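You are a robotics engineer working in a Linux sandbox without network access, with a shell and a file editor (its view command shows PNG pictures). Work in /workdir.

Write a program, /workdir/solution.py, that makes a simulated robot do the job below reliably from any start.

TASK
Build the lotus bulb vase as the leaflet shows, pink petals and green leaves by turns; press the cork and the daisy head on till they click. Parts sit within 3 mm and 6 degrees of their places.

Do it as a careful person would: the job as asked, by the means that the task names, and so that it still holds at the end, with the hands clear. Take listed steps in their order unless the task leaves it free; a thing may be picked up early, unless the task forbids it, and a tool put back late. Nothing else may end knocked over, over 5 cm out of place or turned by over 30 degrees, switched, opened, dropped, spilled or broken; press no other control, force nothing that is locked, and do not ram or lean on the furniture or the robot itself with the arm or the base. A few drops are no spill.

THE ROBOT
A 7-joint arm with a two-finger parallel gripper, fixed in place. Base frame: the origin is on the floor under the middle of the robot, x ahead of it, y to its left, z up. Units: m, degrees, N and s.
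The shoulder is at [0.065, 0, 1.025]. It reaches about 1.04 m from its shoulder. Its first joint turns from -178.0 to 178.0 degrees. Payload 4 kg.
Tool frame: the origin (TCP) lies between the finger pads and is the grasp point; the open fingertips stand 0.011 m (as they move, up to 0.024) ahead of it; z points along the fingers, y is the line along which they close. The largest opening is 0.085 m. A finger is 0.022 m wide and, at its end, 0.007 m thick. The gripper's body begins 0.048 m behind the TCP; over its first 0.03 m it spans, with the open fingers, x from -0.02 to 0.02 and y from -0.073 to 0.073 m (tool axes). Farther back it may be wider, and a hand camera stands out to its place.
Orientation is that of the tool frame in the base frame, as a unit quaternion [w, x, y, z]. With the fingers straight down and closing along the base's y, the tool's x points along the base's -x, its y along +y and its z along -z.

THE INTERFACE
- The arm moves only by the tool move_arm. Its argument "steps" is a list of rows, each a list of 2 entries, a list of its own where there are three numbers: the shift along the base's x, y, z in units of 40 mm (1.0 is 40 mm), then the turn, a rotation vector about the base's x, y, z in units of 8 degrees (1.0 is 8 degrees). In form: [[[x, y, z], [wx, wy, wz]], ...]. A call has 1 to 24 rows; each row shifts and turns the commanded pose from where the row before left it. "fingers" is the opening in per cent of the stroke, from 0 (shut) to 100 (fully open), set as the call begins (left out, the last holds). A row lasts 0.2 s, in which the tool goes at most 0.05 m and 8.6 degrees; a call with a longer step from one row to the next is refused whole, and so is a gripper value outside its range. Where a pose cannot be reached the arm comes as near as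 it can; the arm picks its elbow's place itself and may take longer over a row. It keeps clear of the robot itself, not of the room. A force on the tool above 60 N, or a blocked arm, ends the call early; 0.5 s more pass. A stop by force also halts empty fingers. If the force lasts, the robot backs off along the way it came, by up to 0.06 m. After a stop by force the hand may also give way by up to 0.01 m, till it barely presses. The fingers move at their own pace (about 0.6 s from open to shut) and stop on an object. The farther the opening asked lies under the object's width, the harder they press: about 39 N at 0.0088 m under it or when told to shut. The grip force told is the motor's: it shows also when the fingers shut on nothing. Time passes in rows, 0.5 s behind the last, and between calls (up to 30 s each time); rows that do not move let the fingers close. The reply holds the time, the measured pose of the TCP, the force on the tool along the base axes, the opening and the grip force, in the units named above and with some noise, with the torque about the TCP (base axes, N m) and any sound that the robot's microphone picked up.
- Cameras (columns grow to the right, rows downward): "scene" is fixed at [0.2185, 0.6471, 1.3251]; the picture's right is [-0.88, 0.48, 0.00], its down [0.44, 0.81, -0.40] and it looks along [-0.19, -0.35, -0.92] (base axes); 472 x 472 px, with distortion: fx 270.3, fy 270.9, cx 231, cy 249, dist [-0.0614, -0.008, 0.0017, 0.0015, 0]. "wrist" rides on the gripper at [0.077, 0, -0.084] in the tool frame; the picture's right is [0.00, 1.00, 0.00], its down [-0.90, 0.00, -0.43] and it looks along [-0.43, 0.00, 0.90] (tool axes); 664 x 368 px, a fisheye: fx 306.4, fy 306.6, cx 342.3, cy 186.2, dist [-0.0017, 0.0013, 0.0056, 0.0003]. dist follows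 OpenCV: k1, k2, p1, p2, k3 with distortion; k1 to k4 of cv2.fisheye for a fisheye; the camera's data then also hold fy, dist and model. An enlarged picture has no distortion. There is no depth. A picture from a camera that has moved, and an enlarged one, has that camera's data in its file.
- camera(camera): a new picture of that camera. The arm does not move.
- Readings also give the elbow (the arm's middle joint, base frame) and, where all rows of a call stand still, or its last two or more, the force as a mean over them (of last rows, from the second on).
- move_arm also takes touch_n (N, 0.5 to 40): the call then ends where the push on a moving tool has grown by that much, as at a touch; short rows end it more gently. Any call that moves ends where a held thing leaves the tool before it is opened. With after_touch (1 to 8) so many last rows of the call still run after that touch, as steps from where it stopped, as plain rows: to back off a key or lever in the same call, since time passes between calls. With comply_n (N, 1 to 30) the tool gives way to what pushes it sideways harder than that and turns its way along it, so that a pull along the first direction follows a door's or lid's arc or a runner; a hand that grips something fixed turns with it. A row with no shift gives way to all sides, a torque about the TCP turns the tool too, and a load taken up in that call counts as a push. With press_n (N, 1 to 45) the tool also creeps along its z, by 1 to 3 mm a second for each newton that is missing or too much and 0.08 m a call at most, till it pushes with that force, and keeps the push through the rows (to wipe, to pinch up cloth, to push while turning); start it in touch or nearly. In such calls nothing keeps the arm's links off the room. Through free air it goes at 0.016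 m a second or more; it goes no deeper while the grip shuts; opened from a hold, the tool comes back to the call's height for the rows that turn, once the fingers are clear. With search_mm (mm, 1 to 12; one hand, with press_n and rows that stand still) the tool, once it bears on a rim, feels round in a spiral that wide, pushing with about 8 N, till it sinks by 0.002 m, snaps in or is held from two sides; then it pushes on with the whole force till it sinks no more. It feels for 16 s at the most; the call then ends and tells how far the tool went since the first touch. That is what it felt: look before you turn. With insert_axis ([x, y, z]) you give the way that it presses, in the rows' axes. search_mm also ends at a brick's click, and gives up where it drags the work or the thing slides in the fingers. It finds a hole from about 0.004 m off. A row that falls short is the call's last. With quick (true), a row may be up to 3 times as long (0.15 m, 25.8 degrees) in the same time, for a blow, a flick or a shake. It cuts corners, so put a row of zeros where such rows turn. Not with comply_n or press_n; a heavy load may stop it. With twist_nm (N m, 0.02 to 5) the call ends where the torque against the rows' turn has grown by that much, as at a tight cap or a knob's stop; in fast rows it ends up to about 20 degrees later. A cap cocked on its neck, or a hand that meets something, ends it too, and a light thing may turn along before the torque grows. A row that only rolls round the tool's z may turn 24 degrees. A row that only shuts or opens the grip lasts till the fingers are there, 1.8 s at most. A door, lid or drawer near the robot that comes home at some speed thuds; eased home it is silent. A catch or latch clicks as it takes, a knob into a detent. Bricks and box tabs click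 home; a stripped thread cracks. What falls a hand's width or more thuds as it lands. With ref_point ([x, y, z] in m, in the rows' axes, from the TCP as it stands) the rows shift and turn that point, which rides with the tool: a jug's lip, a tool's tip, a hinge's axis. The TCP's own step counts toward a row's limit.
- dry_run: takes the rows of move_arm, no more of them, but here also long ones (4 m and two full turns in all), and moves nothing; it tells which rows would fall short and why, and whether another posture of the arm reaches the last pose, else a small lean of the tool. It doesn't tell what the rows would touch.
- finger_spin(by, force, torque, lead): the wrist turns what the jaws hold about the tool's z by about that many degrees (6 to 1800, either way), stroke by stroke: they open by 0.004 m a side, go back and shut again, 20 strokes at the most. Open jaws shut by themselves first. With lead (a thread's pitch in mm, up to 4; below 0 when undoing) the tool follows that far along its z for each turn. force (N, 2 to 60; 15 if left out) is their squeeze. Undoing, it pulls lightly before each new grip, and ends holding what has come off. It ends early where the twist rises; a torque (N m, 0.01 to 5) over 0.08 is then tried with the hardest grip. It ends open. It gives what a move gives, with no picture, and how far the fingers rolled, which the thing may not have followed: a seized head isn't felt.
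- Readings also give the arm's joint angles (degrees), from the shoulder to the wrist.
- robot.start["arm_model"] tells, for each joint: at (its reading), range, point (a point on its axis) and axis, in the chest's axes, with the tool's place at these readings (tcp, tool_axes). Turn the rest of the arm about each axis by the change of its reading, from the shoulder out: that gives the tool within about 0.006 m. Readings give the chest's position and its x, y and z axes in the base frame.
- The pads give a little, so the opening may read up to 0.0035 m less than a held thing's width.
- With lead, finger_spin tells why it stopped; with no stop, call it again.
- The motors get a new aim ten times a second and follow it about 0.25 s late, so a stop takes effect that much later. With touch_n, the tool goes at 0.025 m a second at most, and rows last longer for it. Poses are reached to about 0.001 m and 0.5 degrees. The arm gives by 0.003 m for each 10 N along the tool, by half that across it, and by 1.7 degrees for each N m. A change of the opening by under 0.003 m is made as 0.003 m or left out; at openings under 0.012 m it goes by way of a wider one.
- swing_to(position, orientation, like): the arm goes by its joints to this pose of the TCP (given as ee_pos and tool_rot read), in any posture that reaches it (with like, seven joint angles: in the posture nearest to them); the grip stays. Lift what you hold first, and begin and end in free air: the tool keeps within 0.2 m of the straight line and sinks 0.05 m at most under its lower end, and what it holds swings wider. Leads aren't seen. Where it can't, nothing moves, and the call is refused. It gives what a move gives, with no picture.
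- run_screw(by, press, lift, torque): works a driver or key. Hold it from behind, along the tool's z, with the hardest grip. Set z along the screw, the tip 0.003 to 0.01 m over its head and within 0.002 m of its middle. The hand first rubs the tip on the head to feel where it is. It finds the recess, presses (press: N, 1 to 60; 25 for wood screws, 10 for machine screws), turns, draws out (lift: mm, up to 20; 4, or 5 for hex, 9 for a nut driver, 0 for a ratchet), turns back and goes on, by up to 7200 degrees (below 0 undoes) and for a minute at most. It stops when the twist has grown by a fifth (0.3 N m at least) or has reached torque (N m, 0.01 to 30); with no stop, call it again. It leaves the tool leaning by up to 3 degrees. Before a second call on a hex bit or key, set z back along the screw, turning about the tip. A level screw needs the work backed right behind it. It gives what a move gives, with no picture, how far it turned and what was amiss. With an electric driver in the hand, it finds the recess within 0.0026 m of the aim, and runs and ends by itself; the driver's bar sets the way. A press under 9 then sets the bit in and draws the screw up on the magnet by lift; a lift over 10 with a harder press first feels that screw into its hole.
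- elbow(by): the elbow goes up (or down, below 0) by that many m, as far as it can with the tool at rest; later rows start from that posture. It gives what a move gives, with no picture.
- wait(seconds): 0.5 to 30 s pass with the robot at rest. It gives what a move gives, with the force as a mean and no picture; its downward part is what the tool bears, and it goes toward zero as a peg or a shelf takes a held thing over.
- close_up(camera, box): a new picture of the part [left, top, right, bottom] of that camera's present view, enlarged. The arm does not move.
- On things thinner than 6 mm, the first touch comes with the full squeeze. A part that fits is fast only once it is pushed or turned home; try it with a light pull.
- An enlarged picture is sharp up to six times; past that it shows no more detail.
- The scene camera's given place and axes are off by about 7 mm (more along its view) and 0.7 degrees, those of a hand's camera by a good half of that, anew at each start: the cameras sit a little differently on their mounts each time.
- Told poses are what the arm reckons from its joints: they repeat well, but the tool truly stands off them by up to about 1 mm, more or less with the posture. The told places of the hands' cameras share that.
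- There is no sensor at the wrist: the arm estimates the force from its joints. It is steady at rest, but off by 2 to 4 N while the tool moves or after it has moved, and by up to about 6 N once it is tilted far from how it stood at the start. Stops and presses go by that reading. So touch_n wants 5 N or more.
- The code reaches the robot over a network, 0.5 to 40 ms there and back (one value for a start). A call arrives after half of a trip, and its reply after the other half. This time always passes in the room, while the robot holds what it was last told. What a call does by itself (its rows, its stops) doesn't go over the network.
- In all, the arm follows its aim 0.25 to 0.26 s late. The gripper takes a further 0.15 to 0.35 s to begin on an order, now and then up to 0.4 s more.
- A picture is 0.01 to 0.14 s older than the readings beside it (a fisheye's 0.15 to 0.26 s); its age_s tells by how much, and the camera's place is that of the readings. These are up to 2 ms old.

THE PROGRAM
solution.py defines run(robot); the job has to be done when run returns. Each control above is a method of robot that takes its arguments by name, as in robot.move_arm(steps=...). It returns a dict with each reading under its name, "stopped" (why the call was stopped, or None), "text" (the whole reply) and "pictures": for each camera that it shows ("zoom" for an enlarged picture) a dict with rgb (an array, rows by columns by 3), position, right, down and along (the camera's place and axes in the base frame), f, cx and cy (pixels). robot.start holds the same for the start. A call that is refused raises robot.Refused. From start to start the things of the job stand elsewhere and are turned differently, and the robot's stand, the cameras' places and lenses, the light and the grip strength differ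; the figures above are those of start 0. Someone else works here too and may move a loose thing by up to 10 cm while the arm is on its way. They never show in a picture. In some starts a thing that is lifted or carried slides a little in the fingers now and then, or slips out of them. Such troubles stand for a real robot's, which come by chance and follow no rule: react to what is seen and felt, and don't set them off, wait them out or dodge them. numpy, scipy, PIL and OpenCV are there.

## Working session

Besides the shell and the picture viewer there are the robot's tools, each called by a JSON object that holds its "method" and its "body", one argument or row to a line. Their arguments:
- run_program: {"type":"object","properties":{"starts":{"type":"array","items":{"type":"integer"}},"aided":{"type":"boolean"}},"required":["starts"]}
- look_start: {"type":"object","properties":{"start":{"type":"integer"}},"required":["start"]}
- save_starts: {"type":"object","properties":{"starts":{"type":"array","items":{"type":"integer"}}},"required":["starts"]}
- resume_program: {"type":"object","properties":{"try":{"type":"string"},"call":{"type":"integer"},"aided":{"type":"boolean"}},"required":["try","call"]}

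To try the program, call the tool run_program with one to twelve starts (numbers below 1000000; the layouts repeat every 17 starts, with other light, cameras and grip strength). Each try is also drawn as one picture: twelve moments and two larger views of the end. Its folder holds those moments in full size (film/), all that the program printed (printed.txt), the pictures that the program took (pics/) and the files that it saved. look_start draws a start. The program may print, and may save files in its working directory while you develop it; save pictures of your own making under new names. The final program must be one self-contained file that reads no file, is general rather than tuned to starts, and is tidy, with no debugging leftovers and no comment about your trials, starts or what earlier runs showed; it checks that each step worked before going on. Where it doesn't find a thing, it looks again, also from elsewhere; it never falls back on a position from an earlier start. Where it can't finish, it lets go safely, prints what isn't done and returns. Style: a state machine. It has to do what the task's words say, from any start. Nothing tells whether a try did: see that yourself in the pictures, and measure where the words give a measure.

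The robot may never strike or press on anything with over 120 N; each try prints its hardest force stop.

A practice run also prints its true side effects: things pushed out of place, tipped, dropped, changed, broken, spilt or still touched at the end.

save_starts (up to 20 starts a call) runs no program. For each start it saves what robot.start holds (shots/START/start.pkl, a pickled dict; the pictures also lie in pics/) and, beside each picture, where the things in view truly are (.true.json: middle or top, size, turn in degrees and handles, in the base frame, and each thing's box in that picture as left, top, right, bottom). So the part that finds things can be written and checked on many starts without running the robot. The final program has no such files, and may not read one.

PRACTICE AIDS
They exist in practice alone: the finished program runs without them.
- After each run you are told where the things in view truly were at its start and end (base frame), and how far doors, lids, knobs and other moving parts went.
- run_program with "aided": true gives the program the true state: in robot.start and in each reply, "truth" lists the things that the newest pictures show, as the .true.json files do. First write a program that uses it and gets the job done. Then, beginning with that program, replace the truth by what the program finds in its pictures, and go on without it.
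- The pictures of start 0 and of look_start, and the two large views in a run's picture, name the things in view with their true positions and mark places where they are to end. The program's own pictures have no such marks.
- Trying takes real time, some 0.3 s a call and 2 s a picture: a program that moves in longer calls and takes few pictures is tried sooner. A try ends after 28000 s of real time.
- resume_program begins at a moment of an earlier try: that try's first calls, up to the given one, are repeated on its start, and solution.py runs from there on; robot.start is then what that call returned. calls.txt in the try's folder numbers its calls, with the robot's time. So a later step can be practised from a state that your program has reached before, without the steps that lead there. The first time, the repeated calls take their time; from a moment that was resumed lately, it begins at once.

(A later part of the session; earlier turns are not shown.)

```bash
cd /workdir && cat src/30_camera.py src/40_shapes.py
```

```text
# ------------------------------------------------------------------------------------ camera

NOMINAL_MOUNT = frame(np.stack([[0, 1, 0], unit([-0.9026, 0, -0.4305]), unit([-0.4305, 0, 0.9026])], 1),
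                      [0.0767, 0.0, -0.0846])


class Camera:
    """The hand camera.  Its place on the hand is refined by `calibrate`."""

    def __init__(self, arm):
        self.arm = arm
        self.mount = NOMINAL_MOUNT
        self.lens = arm.robot.start["pictures"]["wrist"]

    def pixels(self, points):
        """Fisheye pixels of points given in the camera's axes."""
        radius = np.maximum(length(points[..., :2]), 1e-9)
        angle = np.arctan2(radius, points[..., 2])
        bent = angle * np.polyval(list(self.lens["dist"][::-1]) + [1], angle ** 2)
        return self.lens["f"] * points[..., :2] * (bent / radius)[..., None] + [self.lens["cx"], self.lens["cy"]]

    def past_fingers(self, points, opening, margin=0.7 * MM):
        """Which points, given in the tool frame, the fingers leave in view."""
        middles, halves = hand_boxes(opening)
        near, eye = middles[:, 2] > -0.08, origin(self.mount)
        ray = (points - eye)[:, None] + 1e-12
        low = (middles[near] - halves[near] - margin - eye) / ray
        high = (middles[near] + halves[near] + margin - eye) / ray
        enter, leave = np.minimum(low, high).max(2), np.maximum(low, high).min(2)
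        return ~((enter < leave) & (enter < 1) & (leave > 0)).any(1)

    def wide(self):
        return Shot(self, self.arm.robot.camera(camera="wrist")["pictures"]["wrist"])

    def box(self, point, radius):
        """The square of the present view that holds what lies within `radius` of a point."""
        seen = place(inverse(self.arm.pose @ self.mount), point)
        height, width = self.lens["rgb"].shape[:2]
        half = int(np.clip(self.lens["f"] * np.arctan(radius / length(seen)), 45, height // 2))
        u, v = np.clip(self.pixels(seen), half, [width - half, height - half]).astype(int).tolist()
        return [u - half, v - half, u + half, v + half]

    def enlarge(self, box):
        return Shot(self, self.arm.robot.close_up(camera="wrist", box=box)["pictures"]["zoom"])

    def zoom(self, point, radius):
        return self.enlarge(self.box(point, radius))

    def calibrate(self, shots, sightings):
        """Finds the mount with which all sightings of one level thing agree; returns the thing's pose."""
        seen = [inverse(shot.pose) @ pose for shot, pose in zip(shots, sightings)]

        def unpack(x):
            return NOMINAL_MOUNT @ frame(spin(x[3:6]), x[:3]), frame(spin(x[9] * UP), x[6:9])

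        def misfit(x):
            mount, thing = unpack(x)
            misses = [inverse(thing) @ shot.hand @ mount @ pose for shot, pose in zip(shots, seen)]
            return np.concatenate([np.r_[origin(m), 0.08 * turn_of(m[:3, :3])] for m in misses] + [0.02 * x[:3]]) / MM

        guess = np.r_[np.zeros(6), origin(sightings[0]), np.radians(azimuth(sightings[0][:3, 0]))]
        result = least_squares(misfit, guess, loss="soft_l1", f_scale=0.4, x_scale=MM)
        if np.std(result.fun) > 0.6:
            raise Setback("the views of the disc disagree")
        self.mount, thing = unpack(result.x)
        return thing


class Shot:
    """One picture, with the hand's pose and opening at the time.

    `echoes` are the same cut-out taken with the hand elsewhere: only what rides with the hand has edges in all of them.
    """

    def __init__(self, camera, picture):
        self.camera = camera
        self.rgb = np.asarray(picture["rgb"])
        self.image = cv2.GaussianBlur(self.rgb.astype(np.float32), (0, 0), 0.9)
        self.size = np.array(self.rgb.shape[1::-1])
        self.fisheye = picture.get("model") == "fisheye"
        self.focal, self.centre = picture["f"], np.array([picture["cx"], picture["cy"]])
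        told = np.stack([picture["right"], picture["down"], picture["along"]], 1)
        self.hand = frame(spin(turn_of(told @ NOMINAL_MOUNT[:3, :3].T)), origin(camera.arm.pose))
        self.opening, self.mask, self.echoes = camera.arm.opening, None, []

    @property
    def pose(self):
        return self.hand @ self.camera.mount

    @property
    def eye(self):
        return origin(self.pose)

    def project(self, points):
        seen = place(inverse(self.pose), points)
        if self.fisheye:
            return self.camera.pixels(seen)
        return self.focal * seen[..., :2] / np.maximum(seen[..., 2:], 1e-4) + self.centre

    def ray(self, pixels):
        flat = (np.asarray(pixels, float) - self.centre) / self.focal
        if self.fisheye:
            angle = np.maximum(length(flat), 1e-9)[..., None]
            flat = flat * np.tan(np.minimum(angle, 1.5)) / angle
        return unit(np.concatenate([flat, np.ones_like(flat[..., :1])], -1) @ self.pose[:3, :3].T)

    def at_height(self, pixels, height):
        ray = self.ray(pixels)
        return self.eye + ray * (height - self.eye[2]) / np.minimum(ray[..., 2:], -1e-3)

    def scale(self, point):
        """Pixels per metre at a point."""
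        return self.focal / length(point - self.eye)

    def sample(self, pixels, image=None):
        image = self.image if image is None else image
        flat = pixels.reshape(-1, 2).astype(np.float32)
        grid = np.pad(flat, ((0, -len(flat) % 512), (0, 0))).reshape(-1, 512, 2)
        values = cv2.remap(image, grid, None, cv2.INTER_LINEAR, borderMode=cv2.BORDER_REPLICATE)
        return values.reshape((-1,) + image.shape[2:])[:len(flat)].reshape(pixels.shape[:-1] + image.shape[2:])

    def sees(self, points, margin=0.7 * MM):
        """Which points are inside the picture and not behind the fingers."""
        pixels = self.project(points)
        inside = (pixels > 4).all(1) & (pixels < self.size - 5).all(1)
        return inside & self.camera.past_fingers(place(inverse(self.hand), points), self.opening, margin)

    def unhidden(self):
        """A picture that is 1 where the view passes the fingers, and 0 on them and at the rim."""
        if self.mask is None:
            pixels = np.moveaxis(np.mgrid[2:self.size[1]:6, 2:self.size[0]:6][::-1], 0, -1)
            seen = self.sees(self.eye + self.ray(pixels.reshape(-1, 2)), 2 * MM).reshape(pixels.shape[:2])
            self.mask = cv2.resize(seen.astype(np.float32), tuple(self.size.tolist()), interpolation=cv2.INTER_NEAREST)
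            self.mask[-3:], self.mask[:, -3:] = 0, 0
        return self.mask

    def edges(self, points, outwards, reach, tint=None):
        """The strongest edge near each point, searched across the outline: pixel, normal and strength."""
        pixels = self.project(points)
        normal = unit(outwards)
        offsets = np.arange(-reach - 1, reach + 1.01, 0.5)
        line = pixels[:, None] + offsets[:, None] * normal[:, None]
        beside = 1.5 * normal[:, None, ::-1] * [1, -1]
        slope = np.inf
        for image in [self.image] + self.echoes:
            colours = np.mean([self.sample(line + side * beside, image) for side in (-1, 0, 1)], 0)
            if tint is None:
                slope = np.minimum(slope, length(colours[:, 2:] - colours[:, :-2]))
            else:
                slope = np.minimum(slope, 100 * np.maximum(tint(colours[:, :-2]) - tint(colours[:, 2:]), 0))
        offsets = offsets[1:-1]
        peaks = (slope[:, 1:-1] >= slope[:, :-2]) & (slope[:, 1:-1] >= slope[:, 2:])
        merit = np.sqrt(slope[:, 1:-1]) * peaks * np.exp(-0.5 * (offsets[1:-1] / reach) ** 2)
        best, rows = np.argmax(merit, 1) + 1, np.arange(len(points))
        before, top, after = slope[rows, best - 1], slope[rows, best], slope[rows, best + 1]
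        offset = offsets[best] + 0.5 * np.clip(0.5 * (before - after) / np.minimum(before - 2 * top + after, -1e-6), -1, 1)
        return pixels + offset[:, None] * normal, normal, top * (merit.max(1) > 0)

    def outline(self, shape, pose, screen=None):
        """The shape's visible edge points in its own frame, and the picture directions across them."""
        points, tangents, outwards = shape.outline(place(inverse(pose), self.eye))
        seen = self.sees(place(pose, points))
        if screen is not None:
            seen &= ~screen(place(pose, points), self.eye)
        points, tangents, outwards = points[seen], tangents[seen], outwards[seen]
        pixels = self.project(place(pose, points))
        across = unit(self.project(place(pose, points + 1e-4 * tangents)) - pixels)[:, ::-1] * [1, -1]
        side = ((self.project(place(pose, points + 1e-4 * outwards)) - pixels) * across).sum(1)
        return points, across * np.where(side < 0, -1, 1)[:, None]


def fit(shape, guess, shots, slack, about=None, screen=None, reaches=(2.0, 1.0, 0.5, 0.3)):
    """Moves a shape until its outline lies on the pictures' edges.

    `slack` is how far the guess may be off: mm along, then degrees round, the axes of the frame `about`.
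    `screen(points, eye)` tells which points other things hide.  `reaches` are the search widths in mm.
    Returns the pose and the share of the outline that was found.
    """
    about = guess if about is None else about
    held = inverse(about) @ guess
    stiffness = 1 / np.r_[np.multiply(slack[:3], MM), np.radians(slack[3:]), 0.05 * MM] ** 2
    change, support = np.zeros(7), 0.0

    def moved(by):
        return about @ frame(spin(by[3:6]), by[:3]) @ held

    for reach in reaches:
        found, total, pose = [], 0, moved(change)
        for shot in shots:
            points, across = shot.outline(shape, pose, screen)
            total += len(points)
            if len(points):
                scale = shot.scale(origin(pose)) * MM
                pixels, normal, strength = shot.edges(place(pose, points), across, max(reach * scale, 2.5),
                                                      shape.tint if reach > 0.6 else None)
                keep = strength > 3.0
                found.append((shot, points[keep], pixels[keep], normal[keep], max(scale, 4.0)))
        if sum(len(f[1]) for f in found) < 12:
            return guess, 0.0

        def misses(by):
            """In mm across the outline; the last entry of `by` lets all edges lie a little outside it."""
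            return by[6] / MM + np.concatenate([((shot.project(place(moved(by), points)) - pixels) * normal).sum(1) / scale
                                                for shot, points, pixels, normal, scale in found])

        miss = misses(change)
        slopes = np.stack([(misses(change + nudge) - miss) / 1e-5 for nudge in 1e-5 * np.eye(7)], 1)
        step = np.zeros(7)
        for spread in reach * np.array([0.8, 0.5, 0.3, 0.2, 0.2]):
            weight = 0.1 / spread ** 2 / (1 + ((miss + slopes @ step) / spread) ** 2) ** 2
            step = -np.linalg.solve(slopes.T @ (slopes * weight[:, None]) + np.diag(stiffness),
                                    slopes.T @ (weight * miss) + stiffness * change)
        change = change + step
        support = np.sum(np.abs(miss + slopes @ step) < 0.2) / total
    return moved(change), support


# ------------------------------------------------------------------------------------ shapes
# Sizes are written in mm.  Every shape stands on its own z axis.

# The hand's pose in the part's frame, the width held, how awkward it is, and a shift (tool axes) that presses it on the floor.
Grip = namedtuple("Grip", "hand width cost sink", defaults=[np.zeros(3)])

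# Colours, as ranges of log(red / green), log(green / blue) and log(green), measured against the disc's white.
PINK = ((0.33, 1.1), (-0.4, 0.04), (-1.8, 0.1))
LEAF_GREEN = ((-2.0, 0.07), (0.8, 3.0), (-1.8, 0.1))
STEM_GREEN = ((-2.5, -0.6), (0.6, 3.0), (-1.8, 0.2))
YELLOW = ((0.08, 0.32), (1.0, 3.5), (-0.9, 0.5))
TAN = ((0.245, 0.44), (0.45, 1.3), (-1.6, 0.1))
SALMON = ((0.18, 0.55), (-0.08, 0.16), (-0.75, 0.5))
WHITE = ((-0.1, 0.09), (-0.12, 0.15), (-1.0, 0.6))
BLACK = ((-1.5, 1.5), (-1.5, 1.5), (-5.0, -1.7))
PALE_WOOD = ((0.06, 0.32), (0.18, 0.6), (-0.8, 0.5))


def pinkness(rgb):
    return (0.5 * (rgb[..., 0] + rgb[..., 2]) - rgb[..., 1]) / (rgb.mean(-1) + 10)


def greenness(rgb):
    return (rgb[..., 1] - 0.7 * rgb[..., 0] - 0.3 * rgb[..., 2]) / (rgb.mean(-1) + 10)


def darkness(rgb):
    return -np.log(rgb.mean(-1) + 20)


def line(a, b, outward, spacing):
    count = max(1, int(length(b - a) / spacing))
    share = (np.arange(count)[:, None] + 0.5) / count
    return a + share * (b - a), np.tile(unit(b - a), (count, 1)), np.tile(outward, (count, 1))


def circle(radius, height, spacing):
    outward = heading(np.linspace(0, 360, max(12, int(2 * np.pi * radius / spacing)), endpoint=False))
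    return radius * outward + height * UP, np.cross(UP, outward), outward


def polygon(corners, spacing):
    """The sides of a level polygon whose corners run anticlockwise."""
    return [line(a, b, unit(np.cross(b - a, UP)), spacing) for a, b in zip(corners, np.roll(corners, -1, 0))]


def joined(pieces):
    return [np.concatenate(column) for column in zip(*pieces)]


def core(radius, *heights):
    """Points in and round the axis, for a shape's marks."""
    return MM * np.concatenate([np.r_[[height * UP], radius * heading(np.arange(0, 360, 60)) + height * UP]
                                for height in heights])


def beads(points, radius):
    return np.c_[points, np.full(len(points), radius)]


def prism(corners):
    """The planes (normal, offset) that bound everything under a level polygon."""
    normals = unit(np.cross(np.roll(corners, -1, 0) - corners, UP))
    return np.r_[np.c_[normals, -(normals * corners).sum(1)], [[0, 0, 1, -corners[0, 2]]]]


class Shape:
    """What a thing looks like, what room it takes and how it may be held.

    `outline(eye)` gives the edge points seen from a place, their tangents, and directions out of the shape.
    `balls` and `solids` fill it, `turns` leave it the same to the fingers, and `rests` are the ways in which it
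    may lie about: its tilt, its turn about its own axis, and how deep it stands in a holder.  From its `topples` it
    falls into a rest.  `marks` are sets of points inside it with the colour that shows there; it is noticed by a
    `patch` of the first colour (inner radius, outer radius, and the least share of it that has this colour).
    """
    tint, marks, patch = None, (), None
    balls, solids = np.zeros((0, 4)), ()
    turns, spins, tilts = np.arange(360), [0], range(0, 181, 15)
    grips, rests, topples, mouths = (), (), (), ()

    def marks_from(self, eye):
        return self.marks

    def above(self, sunk):
        """The shape as it shows when it stands this deep in a holder."""
        return self

    def middle(self, pose):
        return place(pose, 0.5 * (self.balls[:, :3].min(0) + self.balls[:, :3].max(0)))

    def extent(self):
        return (length(self.balls[:, :3] - self.middle(frame())) + self.balls[:, 3]).max()

    def twin(self, pose, like):
        """Of the poses that differ from `pose` only by one of the shape's turns, the nearest to `like`."""
        twins = pose @ np.array([yawed(angle) for angle in self.turns])
        return twins[(twins[:, :3, :3] * like[:3, :3]).sum((1, 2)).argmax()]

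    def allow(self, height, width, depths, pitches, asides=(0,), side=0, cost=0.0):
        """Adds the grips across `width` at this height for which the hand clears the shape."""
        for depth, pitch, aside in product(depths, pitches, asides):
            rotation = turn(UP, side) @ turn([0, 1, 0], pitch) @ hand_turn(0)
            hand = hand_at(rotation, height * MM * UP, fingertip(width * MM) - depth * MM, aside * MM)
            gaps = box_gaps(place_balls(inverse(hand), self.balls), width * MM)
            if gaps[:, :2].min() > -0.6 * MM and gaps[:, 2:].min() > -0.1 * MM:
                awkward = min(abs(pitch) / 45, 1.6) ** 2 + 0.5 * (1 - depth / max(depths)) + abs(aside) / 10
                self.add_grip(hand, width, cost + awkward)

    def add_grip(self, hand, width, cost, sink=np.zeros(3)):
        """A grip costs more where the camera sees the held part end on, or square from the side."""
        view = between(origin(hand @ NOMINAL_MOUNT), UP)
        self.grips += (Grip(hand, width * MM, cost + np.interp(view, (0, 20, 55, 80), (2, 0, 0, 1.5)), sink),)


class Lathe(Shape):
    """A turned shape, given by (radius, height) from the foot up; `rims` are circles that show as edges."""

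    def __init__(self, profile, rims, rests, marks, patch):
        self.profile, self.rests, self.marks, self.patch = np.array(profile) * MM, rests, marks, patch
        self.rims = joined([circle(radius * MM, height * MM, 1.2 * MM) for radius, height in rims])
        corners = np.r_[[[0, self.profile[0, 1]]], self.profile, [[0, self.profile[-1, 1]]]]
        corners = np.insert(corners, 1, 0, axis=1)
        skin = joined([line(a, b, unit(np.cross([0, 1, 0], b - a)), MM) for a, b in zip(corners, corners[1:])])
        self.flanks = [column[np.abs(skin[2][:, 0]) > 0.1] for column in skin]
        middles = np.arange(corners[0, 2] + 2 * MM, corners[-1, 2] - MM, 3 * MM)[:, None] * UP
        inner = np.c_[middles, length(middles[:, None] - skin[0]).min(1)]
        outer = [(r, z) for r, z in rims if (r, z) in profile]
        self.balls = np.concatenate([inner] + [beads(circle((r - 0.5) * MM, np.clip(z, 0.5, profile[-1][1] - 0.5) * MM,
                                                           4 * MM)[0], 0.5 * MM) for r, z in outer])

    def hides(self, points, eye):
        path = points[:, None] + unit(eye - points)[:, None] * MM * np.geomspace(0.6, 90, 40)[:, None]
        radius = np.interp(path[..., 2], self.profile[:, 1] + 1e-9 * np.arange(len(self.profile)), self.profile[:, 0], 0, 0)
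        return (length(path[..., :2]) < radius - 0.08 * MM).any(1)

    def pieces(self, eye):
        points, tangents, normals = self.flanks
        cosine = ((normals * points).sum(1) - normals[:, 2] * eye[2]) / (normals[:, 0] * length(eye[:2]) + 1e-12)
        edge = np.abs(cosine) < 1
        pieces = [self.rims]
        for sign in (-1, 1):
            outward = heading(azimuth(eye) + sign * np.degrees(np.arccos(cosine[edge])))
            columns = [column[edge, :1] * outward + column[edge, 2:] * UP for column in self.flanks]
            kept = np.unique(np.cumsum(length(np.diff(columns[0], axis=0, prepend=0))) // MM, return_index=True)[1]
            pieces.append([column[kept] for column in columns])
        return pieces

    def outline(self, eye):
        columns = joined(self.pieces(eye))
        shown = ~self.hides(columns[0], eye)
        return [column[shown] for column in columns]


class Daisy(Lathe):
    """A hub and a boss, with eight flat petals between them."""
    RADIUS, UNDERSIDE, TOP = 28 * MM, 8.9 * MM, 10.4 * MM
    spins, topples = np.arange(0, 45, 5), [(58, 22.5, 0)]

    def __init__(self):
        super().__init__([(7, 0), (7, 10.4), (8.5, 10.4), (8.5, 18.5), (5, 22)], [(7, 0), (8.5, 18.5), (5, 22)],
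                         [(0, 0, 0), (27, 22.5, 0), (153, 22.5, 0), (180, 0, 0)],
                         [(WHITE, MM * (21 * heading(np.arange(0, 360, 45)) + 10 * UP)), (YELLOW, core(4, 20))], (14, 26, 0.3))
        side = [(15, 5.5), (19, 7.5), (24.5, 6.75), (28, 3)]
        corners = np.array([(x, -y, 0) for x, y in side] + [(x, y, 0) for x, y in side[::-1]]) * MM
        petals = [place(yawed(45 * k), corners) for k in range(8)]
        self.petals = joined([piece for petal in petals for piece in polygon(petal, 1.6 * MM)[:-1]])
        middle = 0.5 * (self.UNDERSIDE + self.TOP)
        self.balls = np.concatenate([self.balls] + [beads(circle(r * MM, middle, 4 * MM)[0], 0.75 * MM)
                                                    for r in (12, 17, 22, 27.2)])

    def marks_from(self, eye):
        return self.marks if eye[2] > self.TOP else [self.marks[0], (STEM_GREEN, core(4, 2))]

    def pieces(self, eye):
        points, tangents, outwards = self.petals
        return super().pieces(eye) + [(points + UP * (self.TOP if eye[2] > self.TOP else self.UNDERSIDE), tangents, outwards)]

    def hides(self, points, eye):
        share = (0.5 * (self.UNDERSIDE + self.TOP) - points[:, 2]) / (eye[2] - points[:, 2])
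        crossing = points + share[:, None] * (eye - points)
        return super().hides(points, eye) | (share > 0) & (length(crossing[:, :2]) < self.RADIUS)


class Ring(Shape):
    """Pearls with spacers between them; the origin is the ring's middle."""
    rests, spins, tilts = [(0, 0, 0)], np.arange(0, 25, 4), range(0, 61, 10)

    def __init__(self, radius, pearl, count):
        self.radius, self.pearl = radius * MM, pearl * MM
        self.balls = beads(self.radius * heading(np.linspace(0, 360, 2 * count, endpoint=False)), self.pearl)
        self.marks, self.patch = [(WHITE, self.balls[::2, :3])], (radius - pearl, radius + pearl, 0.35)

    def outline(self, eye):
        middles = self.balls[::2, :3]
        sight = unit(eye - middles)
        tangent = np.cross(UP, middles)
        across = unit(np.cross(tangent, sight))
        beside = np.cross(sight, across)
        pieces = []
        for angle in np.radians(np.add.outer([0, 180], [-30, -15, 0, 15, 30]).ravel()):
            outward = np.cos(angle) * across + np.sin(angle) * beside
            pieces.append((middles + self.pearl * outward, np.cross(sight, outward), outward))
        return joined(pieces)


class Stick(Shape):
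    """A petal or leaf: x across its width, y through its thickness, z from its foot to its tip."""
    turns = np.array([0, 180])
    rests, patch = [(0, 90, 10), (2.7, 90, 10), (90, 90, 0)], (0, 16, 0.08)

    def __init__(self, size, tint, colour, sunk=0):
        self.tint = tint
        self.above = lru_cache(None)(lambda sunk: Stick(size, tint, colour, sunk))
        self.marks = [(colour, MM * np.array(list(product((-5, 0, 5), [0], np.linspace(16, size - 14, 6)))))]
        side = ([(9, sunk)] if sunk else [(7.4, 0), (9, 1.6)]) + [(9, size - 32), (7.8, size - 21), (5.5, size - 10.5), (0, size)]
        self.corners = np.array([(x, 0, z) for x, z in side + [(-x, z) for x, z in side[-2::-1]]]) * [0.99, 1, 1] * MM
        widths, heights = zip(*side)
        self.balls = np.array([(share * (np.interp(z, heights, widths) - 1), 0, z, 1)
                               for z in np.linspace(1, size - 2, size // 5) for share in (-1, 0, 1)]) * MM

    def outline(self, eye):
        front = np.array([0, np.sign(eye[1]) * MM, 0])
        pieces = []
        for a, b in zip(self.corners, np.roll(self.corners, -1, 0)):
            outward = unit(np.cross([0, 1, 0], b - a))
            face = -front if outward @ (eye - a) > 0 else front
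            pieces.append(line(a + face, b + face, outward, 0.6 * MM if a[2] == b[2] else 1.5 * MM))
        return joined(pieces)

    def allow_corners(self, *heights):
        """Adds the grips for a stick that lies on one face, with a corner of the fingertips reaching past the other.

        Where there is no room under the stick, the corners are pressed on the floor, which holds less well.
        """
        deep = [(slant, 5, 1.0) for slant in (-60, -50, -40, -30, -15, 15, 30, 45)]
        shallow = [(-40, -1, 7.0), (-25, -1, 3.0), (-12, -1, 3.5), (12, -1, 3.5), (25, -1, 3.0), (40, -1, 7.0)]
        for height, (slant, depth, cost), sign in product(heights, deep + shallow, (-1, 1)):
            rotation = turn(UP, 90) @ turn([0, 1, 0], sign * (90 + slant)) @ hand_turn(0)
            down = np.array([0, -sign * MM, 0])
            hand = hand_at(rotation, height * MM * UP + depth * down, fingertip(18 * MM), np.sign(sign * slant) * 11 * MM)
            self.add_grip(hand, 18, cost + abs(height - heights[0]) / 20, 7 * down @ rotation * (depth < 0))


class Slots(Shape):
    """Slots for sticks; each mouth is a pose with its x axis along the slot."""
    tint = staticmethod(darkness)

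    def __init__(self, mouths):
        self.mouths, pieces = mouths, []
        for mouth, sign in product(mouths, (-1, 1)):
            beside, out = MM * mouth[:3, :2].T
            side, end = origin(mouth) + sign * 1.32 * out, origin(mouth) + sign * 9.33 * beside
            pieces.append(line(side - 8.5 * beside, side + 8.5 * beside, sign * unit(out), 1.5 * MM))
            pieces.append(line(end - 0.6 * out, end + 0.6 * out, sign * unit(beside), 0.39 * MM))
        self.edges = joined(pieces)

    def outline(self, eye):
        return self.edges


class Disc(Slots):
    """The slotted disc; its origin is the middle of its top face, with a slot on its x axis."""
    RADIUS, THICKNESS, HUB, SLOT_RADIUS, SLOT_DEPTH, SLANT = 75 * MM, 20 * MM, 8 * MM, 50 * MM, 14 * MM, 23.0
    turns = np.arange(0, 360, 45)

    def __init__(self):
        super().__init__([yawed(way - 90, self.SLOT_RADIUS * heading(way)) for way in range(0, 360, 45)])
        self.solids = [prism(circle(self.RADIUS, 0, 1)[0]), prism(circle(18 * MM, self.HUB, 1)[0])]
        self.seats = [along(mouth @ frame(turn([1, 0, 0], -self.SLANT)), -self.SLOT_DEPTH) for mouth in self.mouths]


class Board(Shape):
    """A board with its holders, each given as x and y of its middle, its sizes along them, and its top."""
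    SIZE, THICKNESS, HOLDER, SLOT_DEPTH = (240, 260), 8, 19, 10

    def __init__(self, holders, slots=()):
        slabs = [np.array([(x + i * a / 2, y + j * b / 2, top) for i, j in ((-1, -1), (1, -1), (1, 1), (-1, 1))]) * MM
                 for x, y, a, b, top in [(0, 0, *self.SIZE, self.THICKNESS)] + holders]
        self.solids = [prism(slab) for slab in slabs]
        self.edges = joined([piece for slab in slabs for piece in polygon(slab, 4 * MM)])
        self.mouths = [yawed(90, MM * np.array(slot)) for slot in slots]

    def outline(self, eye):
        return self.edges


class Leaflet(Shape):
    """The leaflet's A-frame; its origin is the middle of the printed face's lower edge, and y points behind."""
    WIDTH, DEPTH, HEIGHT, MARGIN = 0.42, 0.193, 0.265, 0.008

    def __init__(self):
        foot, ridge = np.array([self.WIDTH / 2, 0, 0]), np.array([0, self.DEPTH / 2, self.HEIGHT])
        front, back = unit(np.cross(foot, ridge)), unit(np.cross(foot, ridge)) * [1, -1, 1]
        planes = np.array([[*front, 0], [*back, -back @ ridge], [1, 0, 0, -foot[0]], [-1, 0, 0, -foot[0]], [*UP, -ridge[2]]])
        self.solids = [planes - [0, 0, 0, self.MARGIN]]
        self.edges = joined([line(-foot, foot, -ridge, 5 * MM), line(foot, foot + ridge, foot, 3 * MM),
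                             line(-foot, ridge - foot, -foot, 3 * MM)])

    def outline(self, eye):
        return self.edges


PITCHES = np.arange(-170, 181, 10)
GLOBE = [(30 * np.cos(a), 41.5 + 30 * np.sin(a)) for a in np.radians(np.arange(-55, 41, 0.5))]

BULB = Lathe([(11, 0), (12, 1.5), (12, 10), (17, 10), (17, 12), (15, 12), (15, 15.5)] + GLOBE +
             [(19, 69), (16.2, 76), (14.4, 83), (13.4, 88), (12.9, 91), (12.9, 108.4), (12.2, 110)],
             [(11, 0), (17, 10), (12.2, 110), (9.8, 110)], [(0, 0, 0), (0, 0, 10), (105, 0, 0)],
             [(SALMON, core(20, 32, 51)), (BLACK, core(5, 102))], (0, 31, 0.15))
BULB.allow(100, 26, [8], [-20, -10, 0, 10, 20])
BULB.allow(41.5, 60, [8, 13], PITCHES, cost=0.5)

CORK = Lathe([(8, 0), (9.4, 2.5), (9.4, 10), (13.5, 10), (13.5, 20.8), (12.5, 22)],
             [(8, 0), (13.5, 10), (12.5, 22), (3.5, 22)], [(0, 0, 0), (67, 0, 0), (90, 0, 0), (180, 0, 0)],
             [(TAN, np.r_[core(6, 4), core(10, 13, 19)])], (0, 12, 0.4))
CORK.allow(16, 27, [3, 4.5], PITCHES)
CORK.allow(15, 27, [3], [-150, -140, -130, -50, -40, 40, 50, 130, 140, 150], asides=(-6, 6))

STEM = Lathe([(2, 0), (2, 33), (4, 33), (6.5, 36.8), (6.5, 47), (4, 50), (2, 50), (2, 67), (3, 67), (4.5, 70), (2, 70), (2, 78)],
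             [(2, 0), (6.5, 47), (4.5, 70), (2, 78)], [(0, 0, 12), (83, 0, 0), (95, 0, 0)],
             [(STEM_GREEN, np.r_[core(4, 39, 45), core(0.5, 22, 62)])], (0, 8, 0.35))
STEM.tint = greenness
STEM.allow(42, 13, [3, 7], PITCHES, asides=(-6, 0, 6))

DAISY = Daisy()
DAISY.allow(15, 17, [3.2], [0])
DAISY.allow(15, 17, [2], [-10, 10], cost=0.2)
DAISY.allow(3, 14, [2, 4], PITCHES[np.abs(PITCHES) > 90], asides=(-7.5, 0, 7.5))

LARGE_RING, SMALL_RING = Ring(23.5, 3.8, 15), Ring(18.5, 3.0, 14)
LARGE_RING.allow(0, 54.6, [3.0], [0])
SMALL_RING.allow(0, 43, [2.2, 4], [0])

PETAL, LEAF = Stick(88, pinkness, PINK), Stick(66, greenness, LEAF_GREEN)
PETAL.allow(40, 18, [6], np.arange(-30, 31, 5), side=90)
LEAF.allow(30, 18, [6], np.arange(-30, 31, 5), side=90)
LEAF.allow(30, 18, [4], np.arange(-20, 21, 5), asides=(-6, 6), side=90)
PETAL.allow_corners(44, 55, 28, 12)
LEAF.allow_corners(33, 22, 10)

DISC = Disc()
BRIDGE = np.array([-28.75, -45, 16]) * MM  # the middle of a stick that lies across the inner rails of the trimmings board
PETAL_BOARD = Board([(0, 0, 200, 130, 18)], product((-75, -25, 25, 75), (-40, 40), [18]))
TRIMMINGS_BOARD = Board([(0, 70, 220, 70, 20)] + [(x, -45, 6, 60, 15) for x in (-76.7, -53.3, -4.2, 14.2)])
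```

```bash
cd /workdir && cat src/60_planner.py; cat dev/log.py | head -120; cat dev/hooks.py | head -60
```

```text
# ----------------------------------------------------------------------------------- planner

class Berth(namedtuple("Berth", "base local entry spare seat")):
    """A place for a part: on which thing and where on it, how far the part slides in, how far short it may be
    let go, and which of its seats in the vase this is (None for a stopover on the way there)."""

    @property
    def pose(self):
        return self.base.pose @ self.local

    @property
    def way_out(self):
        return axis_of(self.pose) if self.entry else UP


Plan = namedtuple("Plan", "grip opening hand berth release")


class Planner:
    """Chooses grips, viewpoints and paths that the arm reaches and that keep clear of everything."""
    BACK_OFF, HEADROOM, LET_GO = 0.045, 0.16, 6 * MM
    TURNS = [hand_turn(yaw, tipped(towards, lean)) for yaw in range(0, 360, 30)
             for towards, lean in [(0, 0), *product(range(0, 360, 45), (12, 24, 36))]]

    def __init__(self, arm, camera, scene):
        self.arm, self.camera, self.scene = arm, camera, scene
        self.failed = []

    def effort(self, hands, openings, skip=(), margin=8 * MM, least=0.6 * MM):
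        """How awkward each hand pose is; infinite where it is out of reach or touches something."""
        ease = self.arm.ease(hands)
        corners = hand_dots(openings[0])[::3]
        usable = (ease > 0) & ((hands[:, 2, :3] @ corners.T).min(1) + hands[:, 2, 3] > self.scene.table)
        cost = np.full(len(hands), np.inf)
        if usable.any():
            gaps = np.min([self.scene.gaps(hands[usable], opening, skip) for opening in openings], 0)
            cost[usable] = (np.clip(1 - ease[usable] / 20, 0, 1) ** 2 + (np.clip(1 - gaps / margin, 0, 1) ** 2).sum(1) +
                            np.where(gaps.min(1) < least, np.inf, 0))
        for hand in self.failed:
            cost += (length(origin(hands) - origin(hand)) < 0.05) & ((hands[:, :3, :3] * hand[:3, :3]).sum((1, 2)) > 2.95)
        return cost

    def easiest(self, hands, opening, skip=()):
        hands = np.array(hands)
        return hands[np.argmin(self.effort(hands, (opening,), skip) + np.abs(self.arm.posture(hands)[4] - self.arm.joints[6]) / 1000)]

    def holds(self, part, grips, pose, room):
        """For each grip of a part at this pose, opened by `room`: the least effort, and the hand's pose that has it."""
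        turned = np.array([pose @ yawed(angle) for angle in part.shape.turns if angle % 15 == 0])
        hands = turned @ np.array([grip.hand for grip in grips])[:, None]
        costs = np.abs(self.arm.posture(hands)[4] - self.arm.joints[6]) / 1000 + (np.maximum(lean_of(hands) - 35, 0) / 25) ** 2
        costs[self.arm.ease(hands @ frame(origin=-self.BACK_OFF * UP)) < 0] = np.inf
        for width in {grip.width for grip in grips}:
            some = np.isfinite(costs) & [[grip.width == width] for grip in grips]
            costs[some] += self.effort(hands[some], (width + room, width), (part,))
        return costs.min(1), hands[np.arange(len(grips)), costs.argmin(1)]

    def plan(self, part, seats, stopovers, hold=None):
        """How to take a part to one of its seats, or to one of the `stopovers()` from which it can be taken there.

        `hold` is the grip in which it already is, if any.
        """
        grips = part.shape.grips + (hold,) * (hold is not None)
        own = np.array([np.inf if grip is hold else grip.cost for grip in grips])
        take, hands, room = np.where(np.isinf(own), 0, np.inf), [None] * len(grips), 0.0
        for room in (14 * MM, 8 * MM, 4 * MM) * (hold is None):
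            take, hands = self.holds(part, grips, part.pose, room)
            take += own
            if np.isfinite(take.min()):
                break

        def place_in(berth):
            return self.holds(part, grips, shifted(berth.pose, berth.spare * berth.way_out), self.LET_GO)

        berths, places = list(seats), [place_in(berth) for berth in seats]
        costs = np.array([cost for cost, _ in places]).reshape(-1, len(grips))
        if not seats or (take + costs).min() > (own + costs).min() + 4.5:
            berths += stopovers()
            places += [place_in(berth) for berth in berths[len(seats):]]
            costs = np.array([cost for cost, _ in places])
        onward = np.array([np.inf if seats and berth.seat is None else 0.0 for berth in berths])
        for _ in range(2):
            finish = (costs + onward[:, None]).min(0)
            onward = np.minimum(onward, 1 + (costs + own + finish).min(1))
        total = take + costs + onward[:, None]
        if not np.isfinite(total.min()):
            raise OutOfGrasp(f"there is no way to move the {part.name}")
        to, by = np.unravel_index(total.argmin(), total.shape)
        room = min(room, 6 * MM) if grips[by].sink.any() else room
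        return Plan(grips[by], min(grips[by].width + room, STROKE), hands[by], berths[to], places[to][1][by])

    def resting_places(self, part):
        spot, middle = self.free_spot(part), frame(origin=-part.shape.middle(frame()))
        poses = [frame(resting(yaw, tilt, twist), spot) @ middle for tilt, twist, sunk in chain(part.shape.rests, part.shape.topples)
                 if not sunk for yaw in range(0, 360, 30 if tilt % 180 else 360)]
        return [Berth(self.scene.ground, self.scene.dropped(part.shape, pose), 0, 4 * MM, None) for pose in poses]

    def stick_stands(self, part):
        """The free slots of the petal board, and the rails, across which a stick lies with room for the fingers under it."""
        (holder, rails), depth = self.scene.boards, Board.SLOT_DEPTH * MM
        middle = frame(origin=-part.shape.middle(frame()))
        return ([Berth(holder, along(mouth, -depth), depth, 0, None) for mouth in self.scene.free_mouths(holder)] +
                [Berth(rails, frame(resting(yaw, 90, 90), BRIDGE) @ middle, 0, 0, None) for yaw in (-15, 0, 15, 165, 180, 195)])

    def landing(self, part, held):
        """The hand's pose above a free spot that holds a part as nearly at rest as the hand can turn it."""
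        scene, shape, spot = self.scene, part.shape, self.free_spot(part)
        poses = [frame(rotation) @ held for rotation in self.TURNS]
        poses = [scene.dropped(shape, shifted(pose, spot - shape.middle(pose))) for pose in poses]
        hands = np.array([shifted(pose, 0.02 * UP) for pose in poses]) @ inverse(held)
        topple = np.array([gap(scene.laid(shape, pose), pose)[1] for pose in poses])
        return hands[np.argmin(self.effort(hands, (self.arm.opening,), (part,), margin=0.03) + topple / 20 + lean_of(hands) / 60)]

    def free_spot(self, part):
        """The place on a board, or on the block that held the sticks, that has the most level room round it."""
        grid = np.array(list(product(np.arange(-0.1, 0.101, 0.01), np.arange(-0.11, 0.111, 0.01), [Board.THICKNESS * MM])))
        spots = np.concatenate([place(board.pose, grid) for board in self.scene.boards])
        spots[:len(grid), 2] = self.scene.floor(spots[:len(grid)])
        room = np.zeros(len(spots))
        for radius in np.arange(0.005, 0.06, 0.005):
            floor = self.scene.floor(spots[:, None] + radius * heading(np.arange(0, 360, 15)))
            room[(np.abs(floor - spots[:, 2:]).max(1) < MM) & (room > radius - 0.006)] = radius
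        others = np.concatenate([thing.balls() for thing in self.scene.known([part])])
        apart = (length(spots[:, None, :2] - others[:, :2]) - others[:, 3]).min(1)
        reach = length((spots - self.arm.shoulder)[:, :2])
        return spots[np.argmax(3 * np.minimum(room, apart) + np.minimum(apart, 0.1) - 0.2 * np.abs(reach - 0.52))]

    def drag(self, part):
        """Two poses of the shut hand between which its tip drags a part to where it is easier to take."""
        scene, shape, balls = self.scene, part.shape, part.balls()
        ball = balls[np.argmax(balls[:, 2] + balls[:, 3] - 0.5 * length(balls[:, :3] - shape.middle(part.pose)))]
        hands = []
        for rotation in self.TURNS:
            dots = hand_dots(0) @ rotation.T
            hands.append(frame(rotation, ball[:3] + ball[3] * UP - dots[dots[:, 2] < dots[:, 2].min() + 0.1 * MM].mean(0)))
        costs = self.effort(np.array(hands), (0,), (part,)) + lean_of(np.array(hands)) / 10
        hands, costs = np.array(hands)[np.argsort(costs)[:24]], np.sort(costs)[:24]
        away = unit((origin(scene.disc.pose) - self.arm.shoulder) * [1, 1, 0])
        brink = min(shape.middle(part.pose) @ away, *[origin(board.pose) @ away - 0.07 for board in scene.boards])
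        sunk, room = max(scene.sunk(shape, part.pose), 0), np.clip(scene.room_for(part, part.pose), MM, 2 * MM)
        own, best = [grip.cost for grip in shape.grips], (np.inf,)
        for way, distance in product(heading(np.arange(0, 360, 15)), (0.025, 0.05, 0.08)):
            path = [shifted(part.pose, share * distance * way) for share in np.linspace(0.125, 1, 8)]
            if shape.middle(path[-1]) @ away > brink and all(
                    scene.sunk(shape, pose) < sunk + MM and scene.room_for(part, pose) > room - MM for pose in path):
                take = min((self.holds(part, shape.grips, scene.laid(shape, path[-1]), 8 * MM)[0] + own).min(), 15)
                ends = [frame(origin=share * distance * way) @ hands for share in (0.5, 1)]
                total = costs + sum(self.effort(end, (0,), (part,)) for end in ends) / 2 + take + 20 * distance
                best = min(best, (total.min(), hands[total.argmin()], ends[1][total.argmin()]), key=first)
        if np.isinf(best[0]):
            raise Setback(f"there is no way to drag the {part.name}")
        return best[1:]

    def viewpoint(self, points, distance, slant, avoid=(), skip=()):
        """A hand pose that shows the points from about `slant` degrees off the vertical, and not from where `avoid` are."""
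        point, sight = points.mean(0), self.camera.mount[:3, :3] @ turn([1, 0, 0], 12) @ UP
        hands = np.array([frame(r, point - r @ (origin(self.camera.mount) + distance * sight)) for r in self.TURNS])
        eyes = origin(hands @ self.camera.mount)
        cost = self.effort(hands, (STROKE,), margin=0.02, least=0.012) + ((between(eyes - point, UP) - slant) / 15) ** 2
        cost += np.abs(self.arm.posture(hands)[4] - self.arm.joints[6]) / 200 + lean_of(hands) / 60
        for eye in avoid:
            cost += 3 * np.clip(1 - between(eyes - point, eye - point) / (1.5 * slant + 10), 0, 1)
        if np.isinf(cost.min()):
            raise Setback("there is no place to look from")
        screen = self.scene.screen(*skip)
        return hands[min(np.argsort(cost)[:60], key=lambda index: cost[index] + 5 * screen(points, eyes[index]).mean())]

    def sweep(self, start, end):
        """Closely spaced hand poses on an arc round the shoulder, with the last joint staying in its range."""
        ends = [origin(pose) - self.arm.shoulder for pose in (start, end)]
        bearings = azimuth(ends[0]) + np.array([0, wrap(azimuth(ends[1]) - azimuth(ends[0]))])
        rolls = [self.arm.posture(pose)[4] for pose in (start, end)]
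        rolls = [roll if abs(roll) < 172 else self.arm.joints[6] + wrap(roll - self.arm.joints[6]) for roll in rolls]
        yaws = [bearing + roll + wrap(hand_yaw(pose) - bearing - roll) for pose, bearing, roll in zip((start, end), bearings, rolls)]
        count = int(max(gap(start, end)[0] / 0.011, (abs(yaws[1] - yaws[0]) + between(axis_of(start), axis_of(end))) / 2.2)) + 2
        table = np.array([[length(e[:2]), e[2], bearing, yaw, *-axis_of(pose)]
                          for e, bearing, yaw, pose in zip(ends, bearings, yaws, (start, end))])
        return np.array([frame(hand_turn(row[3], unit(row[4:])), self.arm.shoulder + row[0] * heading(row[2]) + row[1] * UP)
                         for row in np.linspace(*table, count)])

    def climbs(self, pose, height):
        """Ways from a pose up to a height: straight, drawn towards the shoulder, and with less lean."""
        inward = unit((self.arm.shoulder - origin(pose)) * [1, 1, 0])
        for pull, upright in ((0, 0), (0, 0.8), (0.7, 0), (0.35, 3)):
            rotation = hand_turn(hand_yaw(pose), unit(upright * UP - axis_of(pose)))
            yield self.sweep(pose, frame(rotation, origin(pose) + max(height - pose[2, 3], 0) * (UP + pull * inward)))

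    def route(self, start, goal, margin, skip, load):
        """A clear way up, across and down, as a list of legs; a load is kept low and an empty hand high."""
        ends = np.array([start, goal])
        needed = np.minimum(self.scene.gaps(ends, self.arm.opening, skip, load).min(0) - 0.7 * MM, margin)
        lowest = self.scene.table + (0 if len(load) or gap(start, goal)[0] < 0.04 else self.HEADROOM)

        def clear(leg):
            return (self.arm.ease(leg).min() > min(self.arm.ease(ends).min(), 0) - 3 and
                    (self.scene.gaps(leg, self.arm.opening, skip, load) > needed).all())

        for height in max(origin(ends)[:, 2].min(), lowest) + np.arange(0, 0.3, 0.025):
            for up, down in product(*[filter(clear, self.climbs(pose, height)) for pose in ends]):
                across = self.sweep(up[-1], down[-1])
                if clear(across):
                    return [up, across, down[::-1]]
        return []

    def way_to(self, goal, skip, load):
        """Hand poses through free air, if need be by way of a high, upright one or with less room to spare."""
        arm = self.arm
        bearing = azimuth(origin(arm.aim) + origin(goal) - 2 * arm.shoulder)
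        home = frame(hand_turn(bearing), (arm.shoulder + 0.5 * heading(bearing)) * [1, 1, 0] + (self.scene.table + 0.3) * UP)
        for margin, stops in product((12 * MM, 4 * MM), ([arm.aim, goal], [arm.aim, home, goal])):
            routes = [self.route(a, b, margin, skip, load) for a, b in zip(stops, stops[1:])]
            if all(routes):
                return [pose for leg in chain(*routes) for pose in leg[::-3][::-1] if gap(leg[0], pose) > (1e-6, 1e-3)] + [goal]
        return None

    def travel(self, goal, skip=(), load=np.zeros((0, 4))):
        arm, way = self.arm, self.way_to(goal, skip, load)
        arrived = way is not None and arm.follow(way)
        if arrived:
            arm.raise_elbow()
            if gap(arm.pose, goal)[0] > 3 * MM or gap(arm.pose, goal)[1] > 2:
                arm.follow([goal], step=0.01)
        if not arrived or gap(arm.pose, goal)[0] > 4 * MM or gap(arm.pose, goal)[1] > 3:
            self.failed.append(goal)
            raise Setback(f"the hand did not get where it should ({arm.stopped or 'no way there'})")

import time as _time, re as _re, functools as _ft
_LOG = open('log.txt', 'w'); _J = [None]; _C = [0]
def L(*a):
    print(*a, file=_LOG, flush=True)
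class _Spy:
    def __init__(s, r): s.r = r
    def __getattr__(s, k):
        f = getattr(s.r, k)
        if k in ('start', 'Refused'): return f
        def g(**kw):
            _C[0] += 1
            r = f(**kw)
            if k == 'move_arm':
                opts = {a: b for a, b in kw.items() if a not in ('steps', 'insert_axis')}
                extra = [l for l in r['text'].split('\n') if not _re.match(r'(time|ee_pos|tool_rot|ft_force|torque|grip_width|grasp_force|joint angles|elbow|chest|joints allow|mean force|stopped)', l)]
                if r['stopped'] or extra or set(opts) - {'fingers'} or r['grasp_force'] > 5 and opts or abs(r['ft_force'][2]) > 8:
                    L('     #%d' % _C[0], len(kw['steps']), opts, 'z%.1f' % (r['ee_pos'][2] * 1000), 'F', r['ft_force'], 'w%.1f' % (r['grip_width'] * 1000), r['grasp_force'], '|', (r['stopped'] or '').split(';')[0], '|', ' '.join(extra)[:260])
            return r
        return g
def _wrap(cls, name, post):
    f = getattr(cls, name)
    @_ft.wraps(f)
    def g(self, *a, **k):
        r = f(self, *a, **k); post(self, r, *a, **k); return r
    setattr(cls, name, g)
def _d(a, b):
    m = inverse(a) @ b
    return '%s mm %s deg' % (np.round(origin(m) * 1000, 2), np.round(np.degrees(turn_of(m[:3, :3])), 1))
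_last = [None]
_wrap(Camera, 'enlarge', lambda s, r, *a, **k: _last.__setitem__(0, r))
def _post_measure(s, r, part, guesses, *a, **k):
    L('   measure', part.name, '%.2f/%.2f' % (r.merit, r.support), _d(guesses[0], r.pose), 'shot', _last[0].n); overlay(_last[0], [(part.shape, r.pose)], part.name.replace(' ', ''))
_wrap(Lookout, 'measure', _post_measure)
def _post_held(s, r, part, held):
    _post_measure(s, r, part, [s.arm.pose @ held]); pickle.dump((part.name, held, inverse(s.arm.pose) @ r.pose), open('held%03d.pkl' % _last[0].n, 'wb'))
_wrap(Lookout, 'measure_held', _post_held)
_conf0 = Lookout.confirm
def _conf(s, part):
    old = part.shape.middle(part.pose); r = _conf0(s, part)
    L('   confirm', part.name, r, '%.2f/%.2f' % _M[0][:2], '%s tilt %.1f moved %s' % (np.round(part.shape.middle(part.pose) * 1000, 1), tilt_of(part.pose), np.round((part.shape.middle(part.pose) - old) * 1000, 1)), 'shot', _last[0].n)
    overlay(_last[0], [(part.shape, part.pose)], 'c_' + part.name.replace(' ', ''))
    return r
Lookout.confirm = _conf
_M = [None, None]
_wrap(Lookout, 'match', lambda s, r, part, shots, *a, **k: (_M.__setitem__(0, r), _M.__setitem__(1, shots)))
def _post_study(s, r, part, guesses):
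    m = _M[0]
    L('   study', part.name, r, '%.2f/%.2f' % m[:2], np.round(part.shape.middle(m.pose) * 1000, 1), 'axis az %.0f tilt %.1f' % (azimuth(axis_of(m.pose)), tilt_of(m.pose)), 'x tilt %.1f' % between(m.pose[:3, 0], UP), 'sunk %.1f' % (s.scene.sunk(part.shape, m.pose) * 1000), 'from', np.round(part.shape.middle(guesses[0]) * 1000), 'shots', [q.n for q in _M[1]], 'cpu %.0f' % _time.process_time())
    for q in _M[1]: overlay(q, [(part.shape, m.pose)], 's_' + part.name.replace(' ', ''))
_wrap(Lookout, 'study', _post_study)
_wrap(Lookout, 'enter', lambda s, r, *a: L('   missing', [p.name for p in s.scene.parts if p.pose is None]))
_wrap(Planner, 'plan', lambda s, r, part, *a, **k: L('   plan w%.0f cost %.2f lean %.0f->%.0f roll %.0f->%.0f final %s' % (r.grip.width * 1000, r.grip.cost, -1 if r.hand is None else between(-axis_of(r.hand), UP), between(-axis_of(r.release), UP), s.arm.posture(r.release if r.hand is None else r.hand)[4], s.arm.posture(r.release)[4], (r.berth.base.name, r.berth.seat)), np.round(origin(r.grip.hand) * 1000, 1), 'pitch %.0f' % between(-axis_of(r.grip.hand), UP), 'open %.0f' % (r.opening * 1000), 'cpu %.0f' % _time.process_time()))
_fit0 = fit
def fit(shape, guess, *a, **k):
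    r = _fit0(shape, guess, *a, **k)
    if isinstance(shape, Slots): L('   disc %.2f' % r[1], _d(guess, r[0]), 'shot', _last[0].n)
    return r
def _state(job):
    sc = job.scene; things = [sc.disc, sc.leaflet] + sc.boards + sc.parts
    return dict(things=[{k: v for k, v in vars(t).items() if k != 'shape'} for t in things], table=sc.table, mount=job.camera.mount, white=job.lookout.white,
                seated={sc.parts.index(p): s.seat for p, s in job.seated.items()}, shoulder=job.arm.shoulder, links=job.arm.links, aim=job.arm.aim, n=_N[0], call=_C[0], lens=job.camera.lens)
def _restore(job, d):
    sc = job.scene
    for t, v in zip([sc.disc, sc.leaflet] + sc.boards + sc.parts, d['things']):
        vars(t).update(v)
        if t.last is not None and t.last.shape == (3,): t.last = frame(origin=t.last) if t.pose is None else None
    sc.table = d['table']; job.camera.mount = d['mount']; job.lookout.white = d['white']; job.seated = {}
    for i, s in d['seated'].items(): job.seated[sc.parts[i]] = next(b for b in job.free_seats(sc.parts[i].name) if b.seat == s)
    job.arm.aim = d['aim']; _N[0] = d['n']; _C[0] = d['call'] + 2
def _logged(name):
    f = getattr(Job, name)
    @_ft.wraps(f)
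    def g(self, *a):
        L('%s %s #%d cpu %.0f' % (name.upper(), self.part.name if self.part else '', _C[0], _time.process_time()), *a[1:])
        if name == 'recover':
            print(_C[0], end=' ')
            if not isinstance(a[1], Setback): import traceback; print(''.join(traceback.format_exception(a[1])[-4:]))
        if name in ('choose', 'locate'):
            d = _state(self); d['lens'] = dict(d['lens'], rgb=np.zeros(d['lens']['rgb'].shape[:2] + (0,))); pickle.dump(d, open('ck%03d.pkl' % _C[0], 'wb'))
            if len(self.seated) >= globals().get('STOP_AFTER', 99): return None
        if name in ('release', 'recover') and self.plan is not None and self.held is not None and self.plan.berth.base.pose is not None: L('   short %.2f' % (self.offset()[2] * 1000))
        _J[0] = self
        r = f(self, *a)
        if name == 'check': L('   off', _d(self.part.shape.twin(self.nearest_seat(self.part.pose).pose, self.part.pose), self.part.pose))
        return r
    setattr(Job, name, g)
for _n in 'survey choose locate approach grasp carry set_down insert press straighten release check leave recover back_out stand_back give_up find_disc drag centre put_down'.split():
    if hasattr(Job, _n): _logged(_n)
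_run0 = run
def run(robot):
    if 'CHECKPOINTS' in globals():
        import base64; at = np.array(robot.wait(seconds=.5)['ee_pos'])
        d = min((pickle.loads(base64.b64decode(c)) for c in CHECKPOINTS), key=lambda d: length(origin(d['aim']) - at))
        globals()['STOP_AFTER'] = len(d['seated']) + MORE; _C[0] = 0
        def _ainit(s, r):
            s.robot = r; s.clicked = False; s.shoulder = d['shoulder']; s.links = d['links']; s.take(r.wait(seconds=.5)); s.aim = s.pose
        def _cinit(s, arm): s.arm = arm; s.lens = d['lens']
        Arm.__init__ = _ainit; Camera.__init__ = _cinit
        def _survey(self): _restore(self, d); return self.choose
        Job.survey = _survey
    _run0(_Spy(robot)); print('calls', _C[0], 'shots', _N[0], 'cpu %.0f' % _time.process_time())

_ta0 = Job.try_again
def _ta(self, force, by=(0, 0), rock=0.0):
    if rock: L('   rock', rock)
    return _ta0(self, force, by, rock)
Job.try_again = _ta
_follow0 = Arm.follow
def _follow(self, poses, **k):
    r = _follow0(self, poses, **k); j = _J[0]
    if 'touch_n' in k and j and j.held is not None and j.plan.berth.entry:
        L('       at', np.round(j.offset() * 1000, 1), 'aim', np.round(origin(inverse(j.target()) @ poses[-1] @ j.held)[:2] * 1000, 1))
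    return r
Arm.follow = _follow


# ---- dev hooks
import pickle, sys
np.set_printoptions(precision=2, suppress=True, linewidth=200)
_N = [0]
def _plain(o):
    return dict(rgb=o.rgb, fisheye=o.fisheye, focal=o.focal, centre=o.centre, hand=o.hand, opening=o.opening, mount=o.camera.mount,
                lens={k: v for k, v in o.camera.lens.items()} if o.fisheye else None)
_init = Shot.__init__
def _new(self, camera, picture):
    _init(self, camera, picture); _N[0] += 1; self.n = _N[0]
    d = _plain(self); d['rgb'] = cv2.imencode('.png', self.rgb)[1]
    if d['lens']: d['lens']['rgb'] = d['lens']['rgb'].shape
    pickle.dump(d, open('shot%03d.pkl' % self.n, 'wb'))
Shot.__init__ = _new
def overlay(shot, items, name):
    im = shot.rgb[:, :, ::-1].copy()
    for shape, pose in items:
        for u in shot.project(place(pose, shot.outline(shape, pose)[0])):
            cv2.circle(im, tuple(np.round(u * 16).astype(int).tolist()), 14, (255, 255, 0), -1, cv2.LINE_AA, 4)
    cv2.imwrite('o%03d_%s.jpg' % (shot.n, name), im)
```

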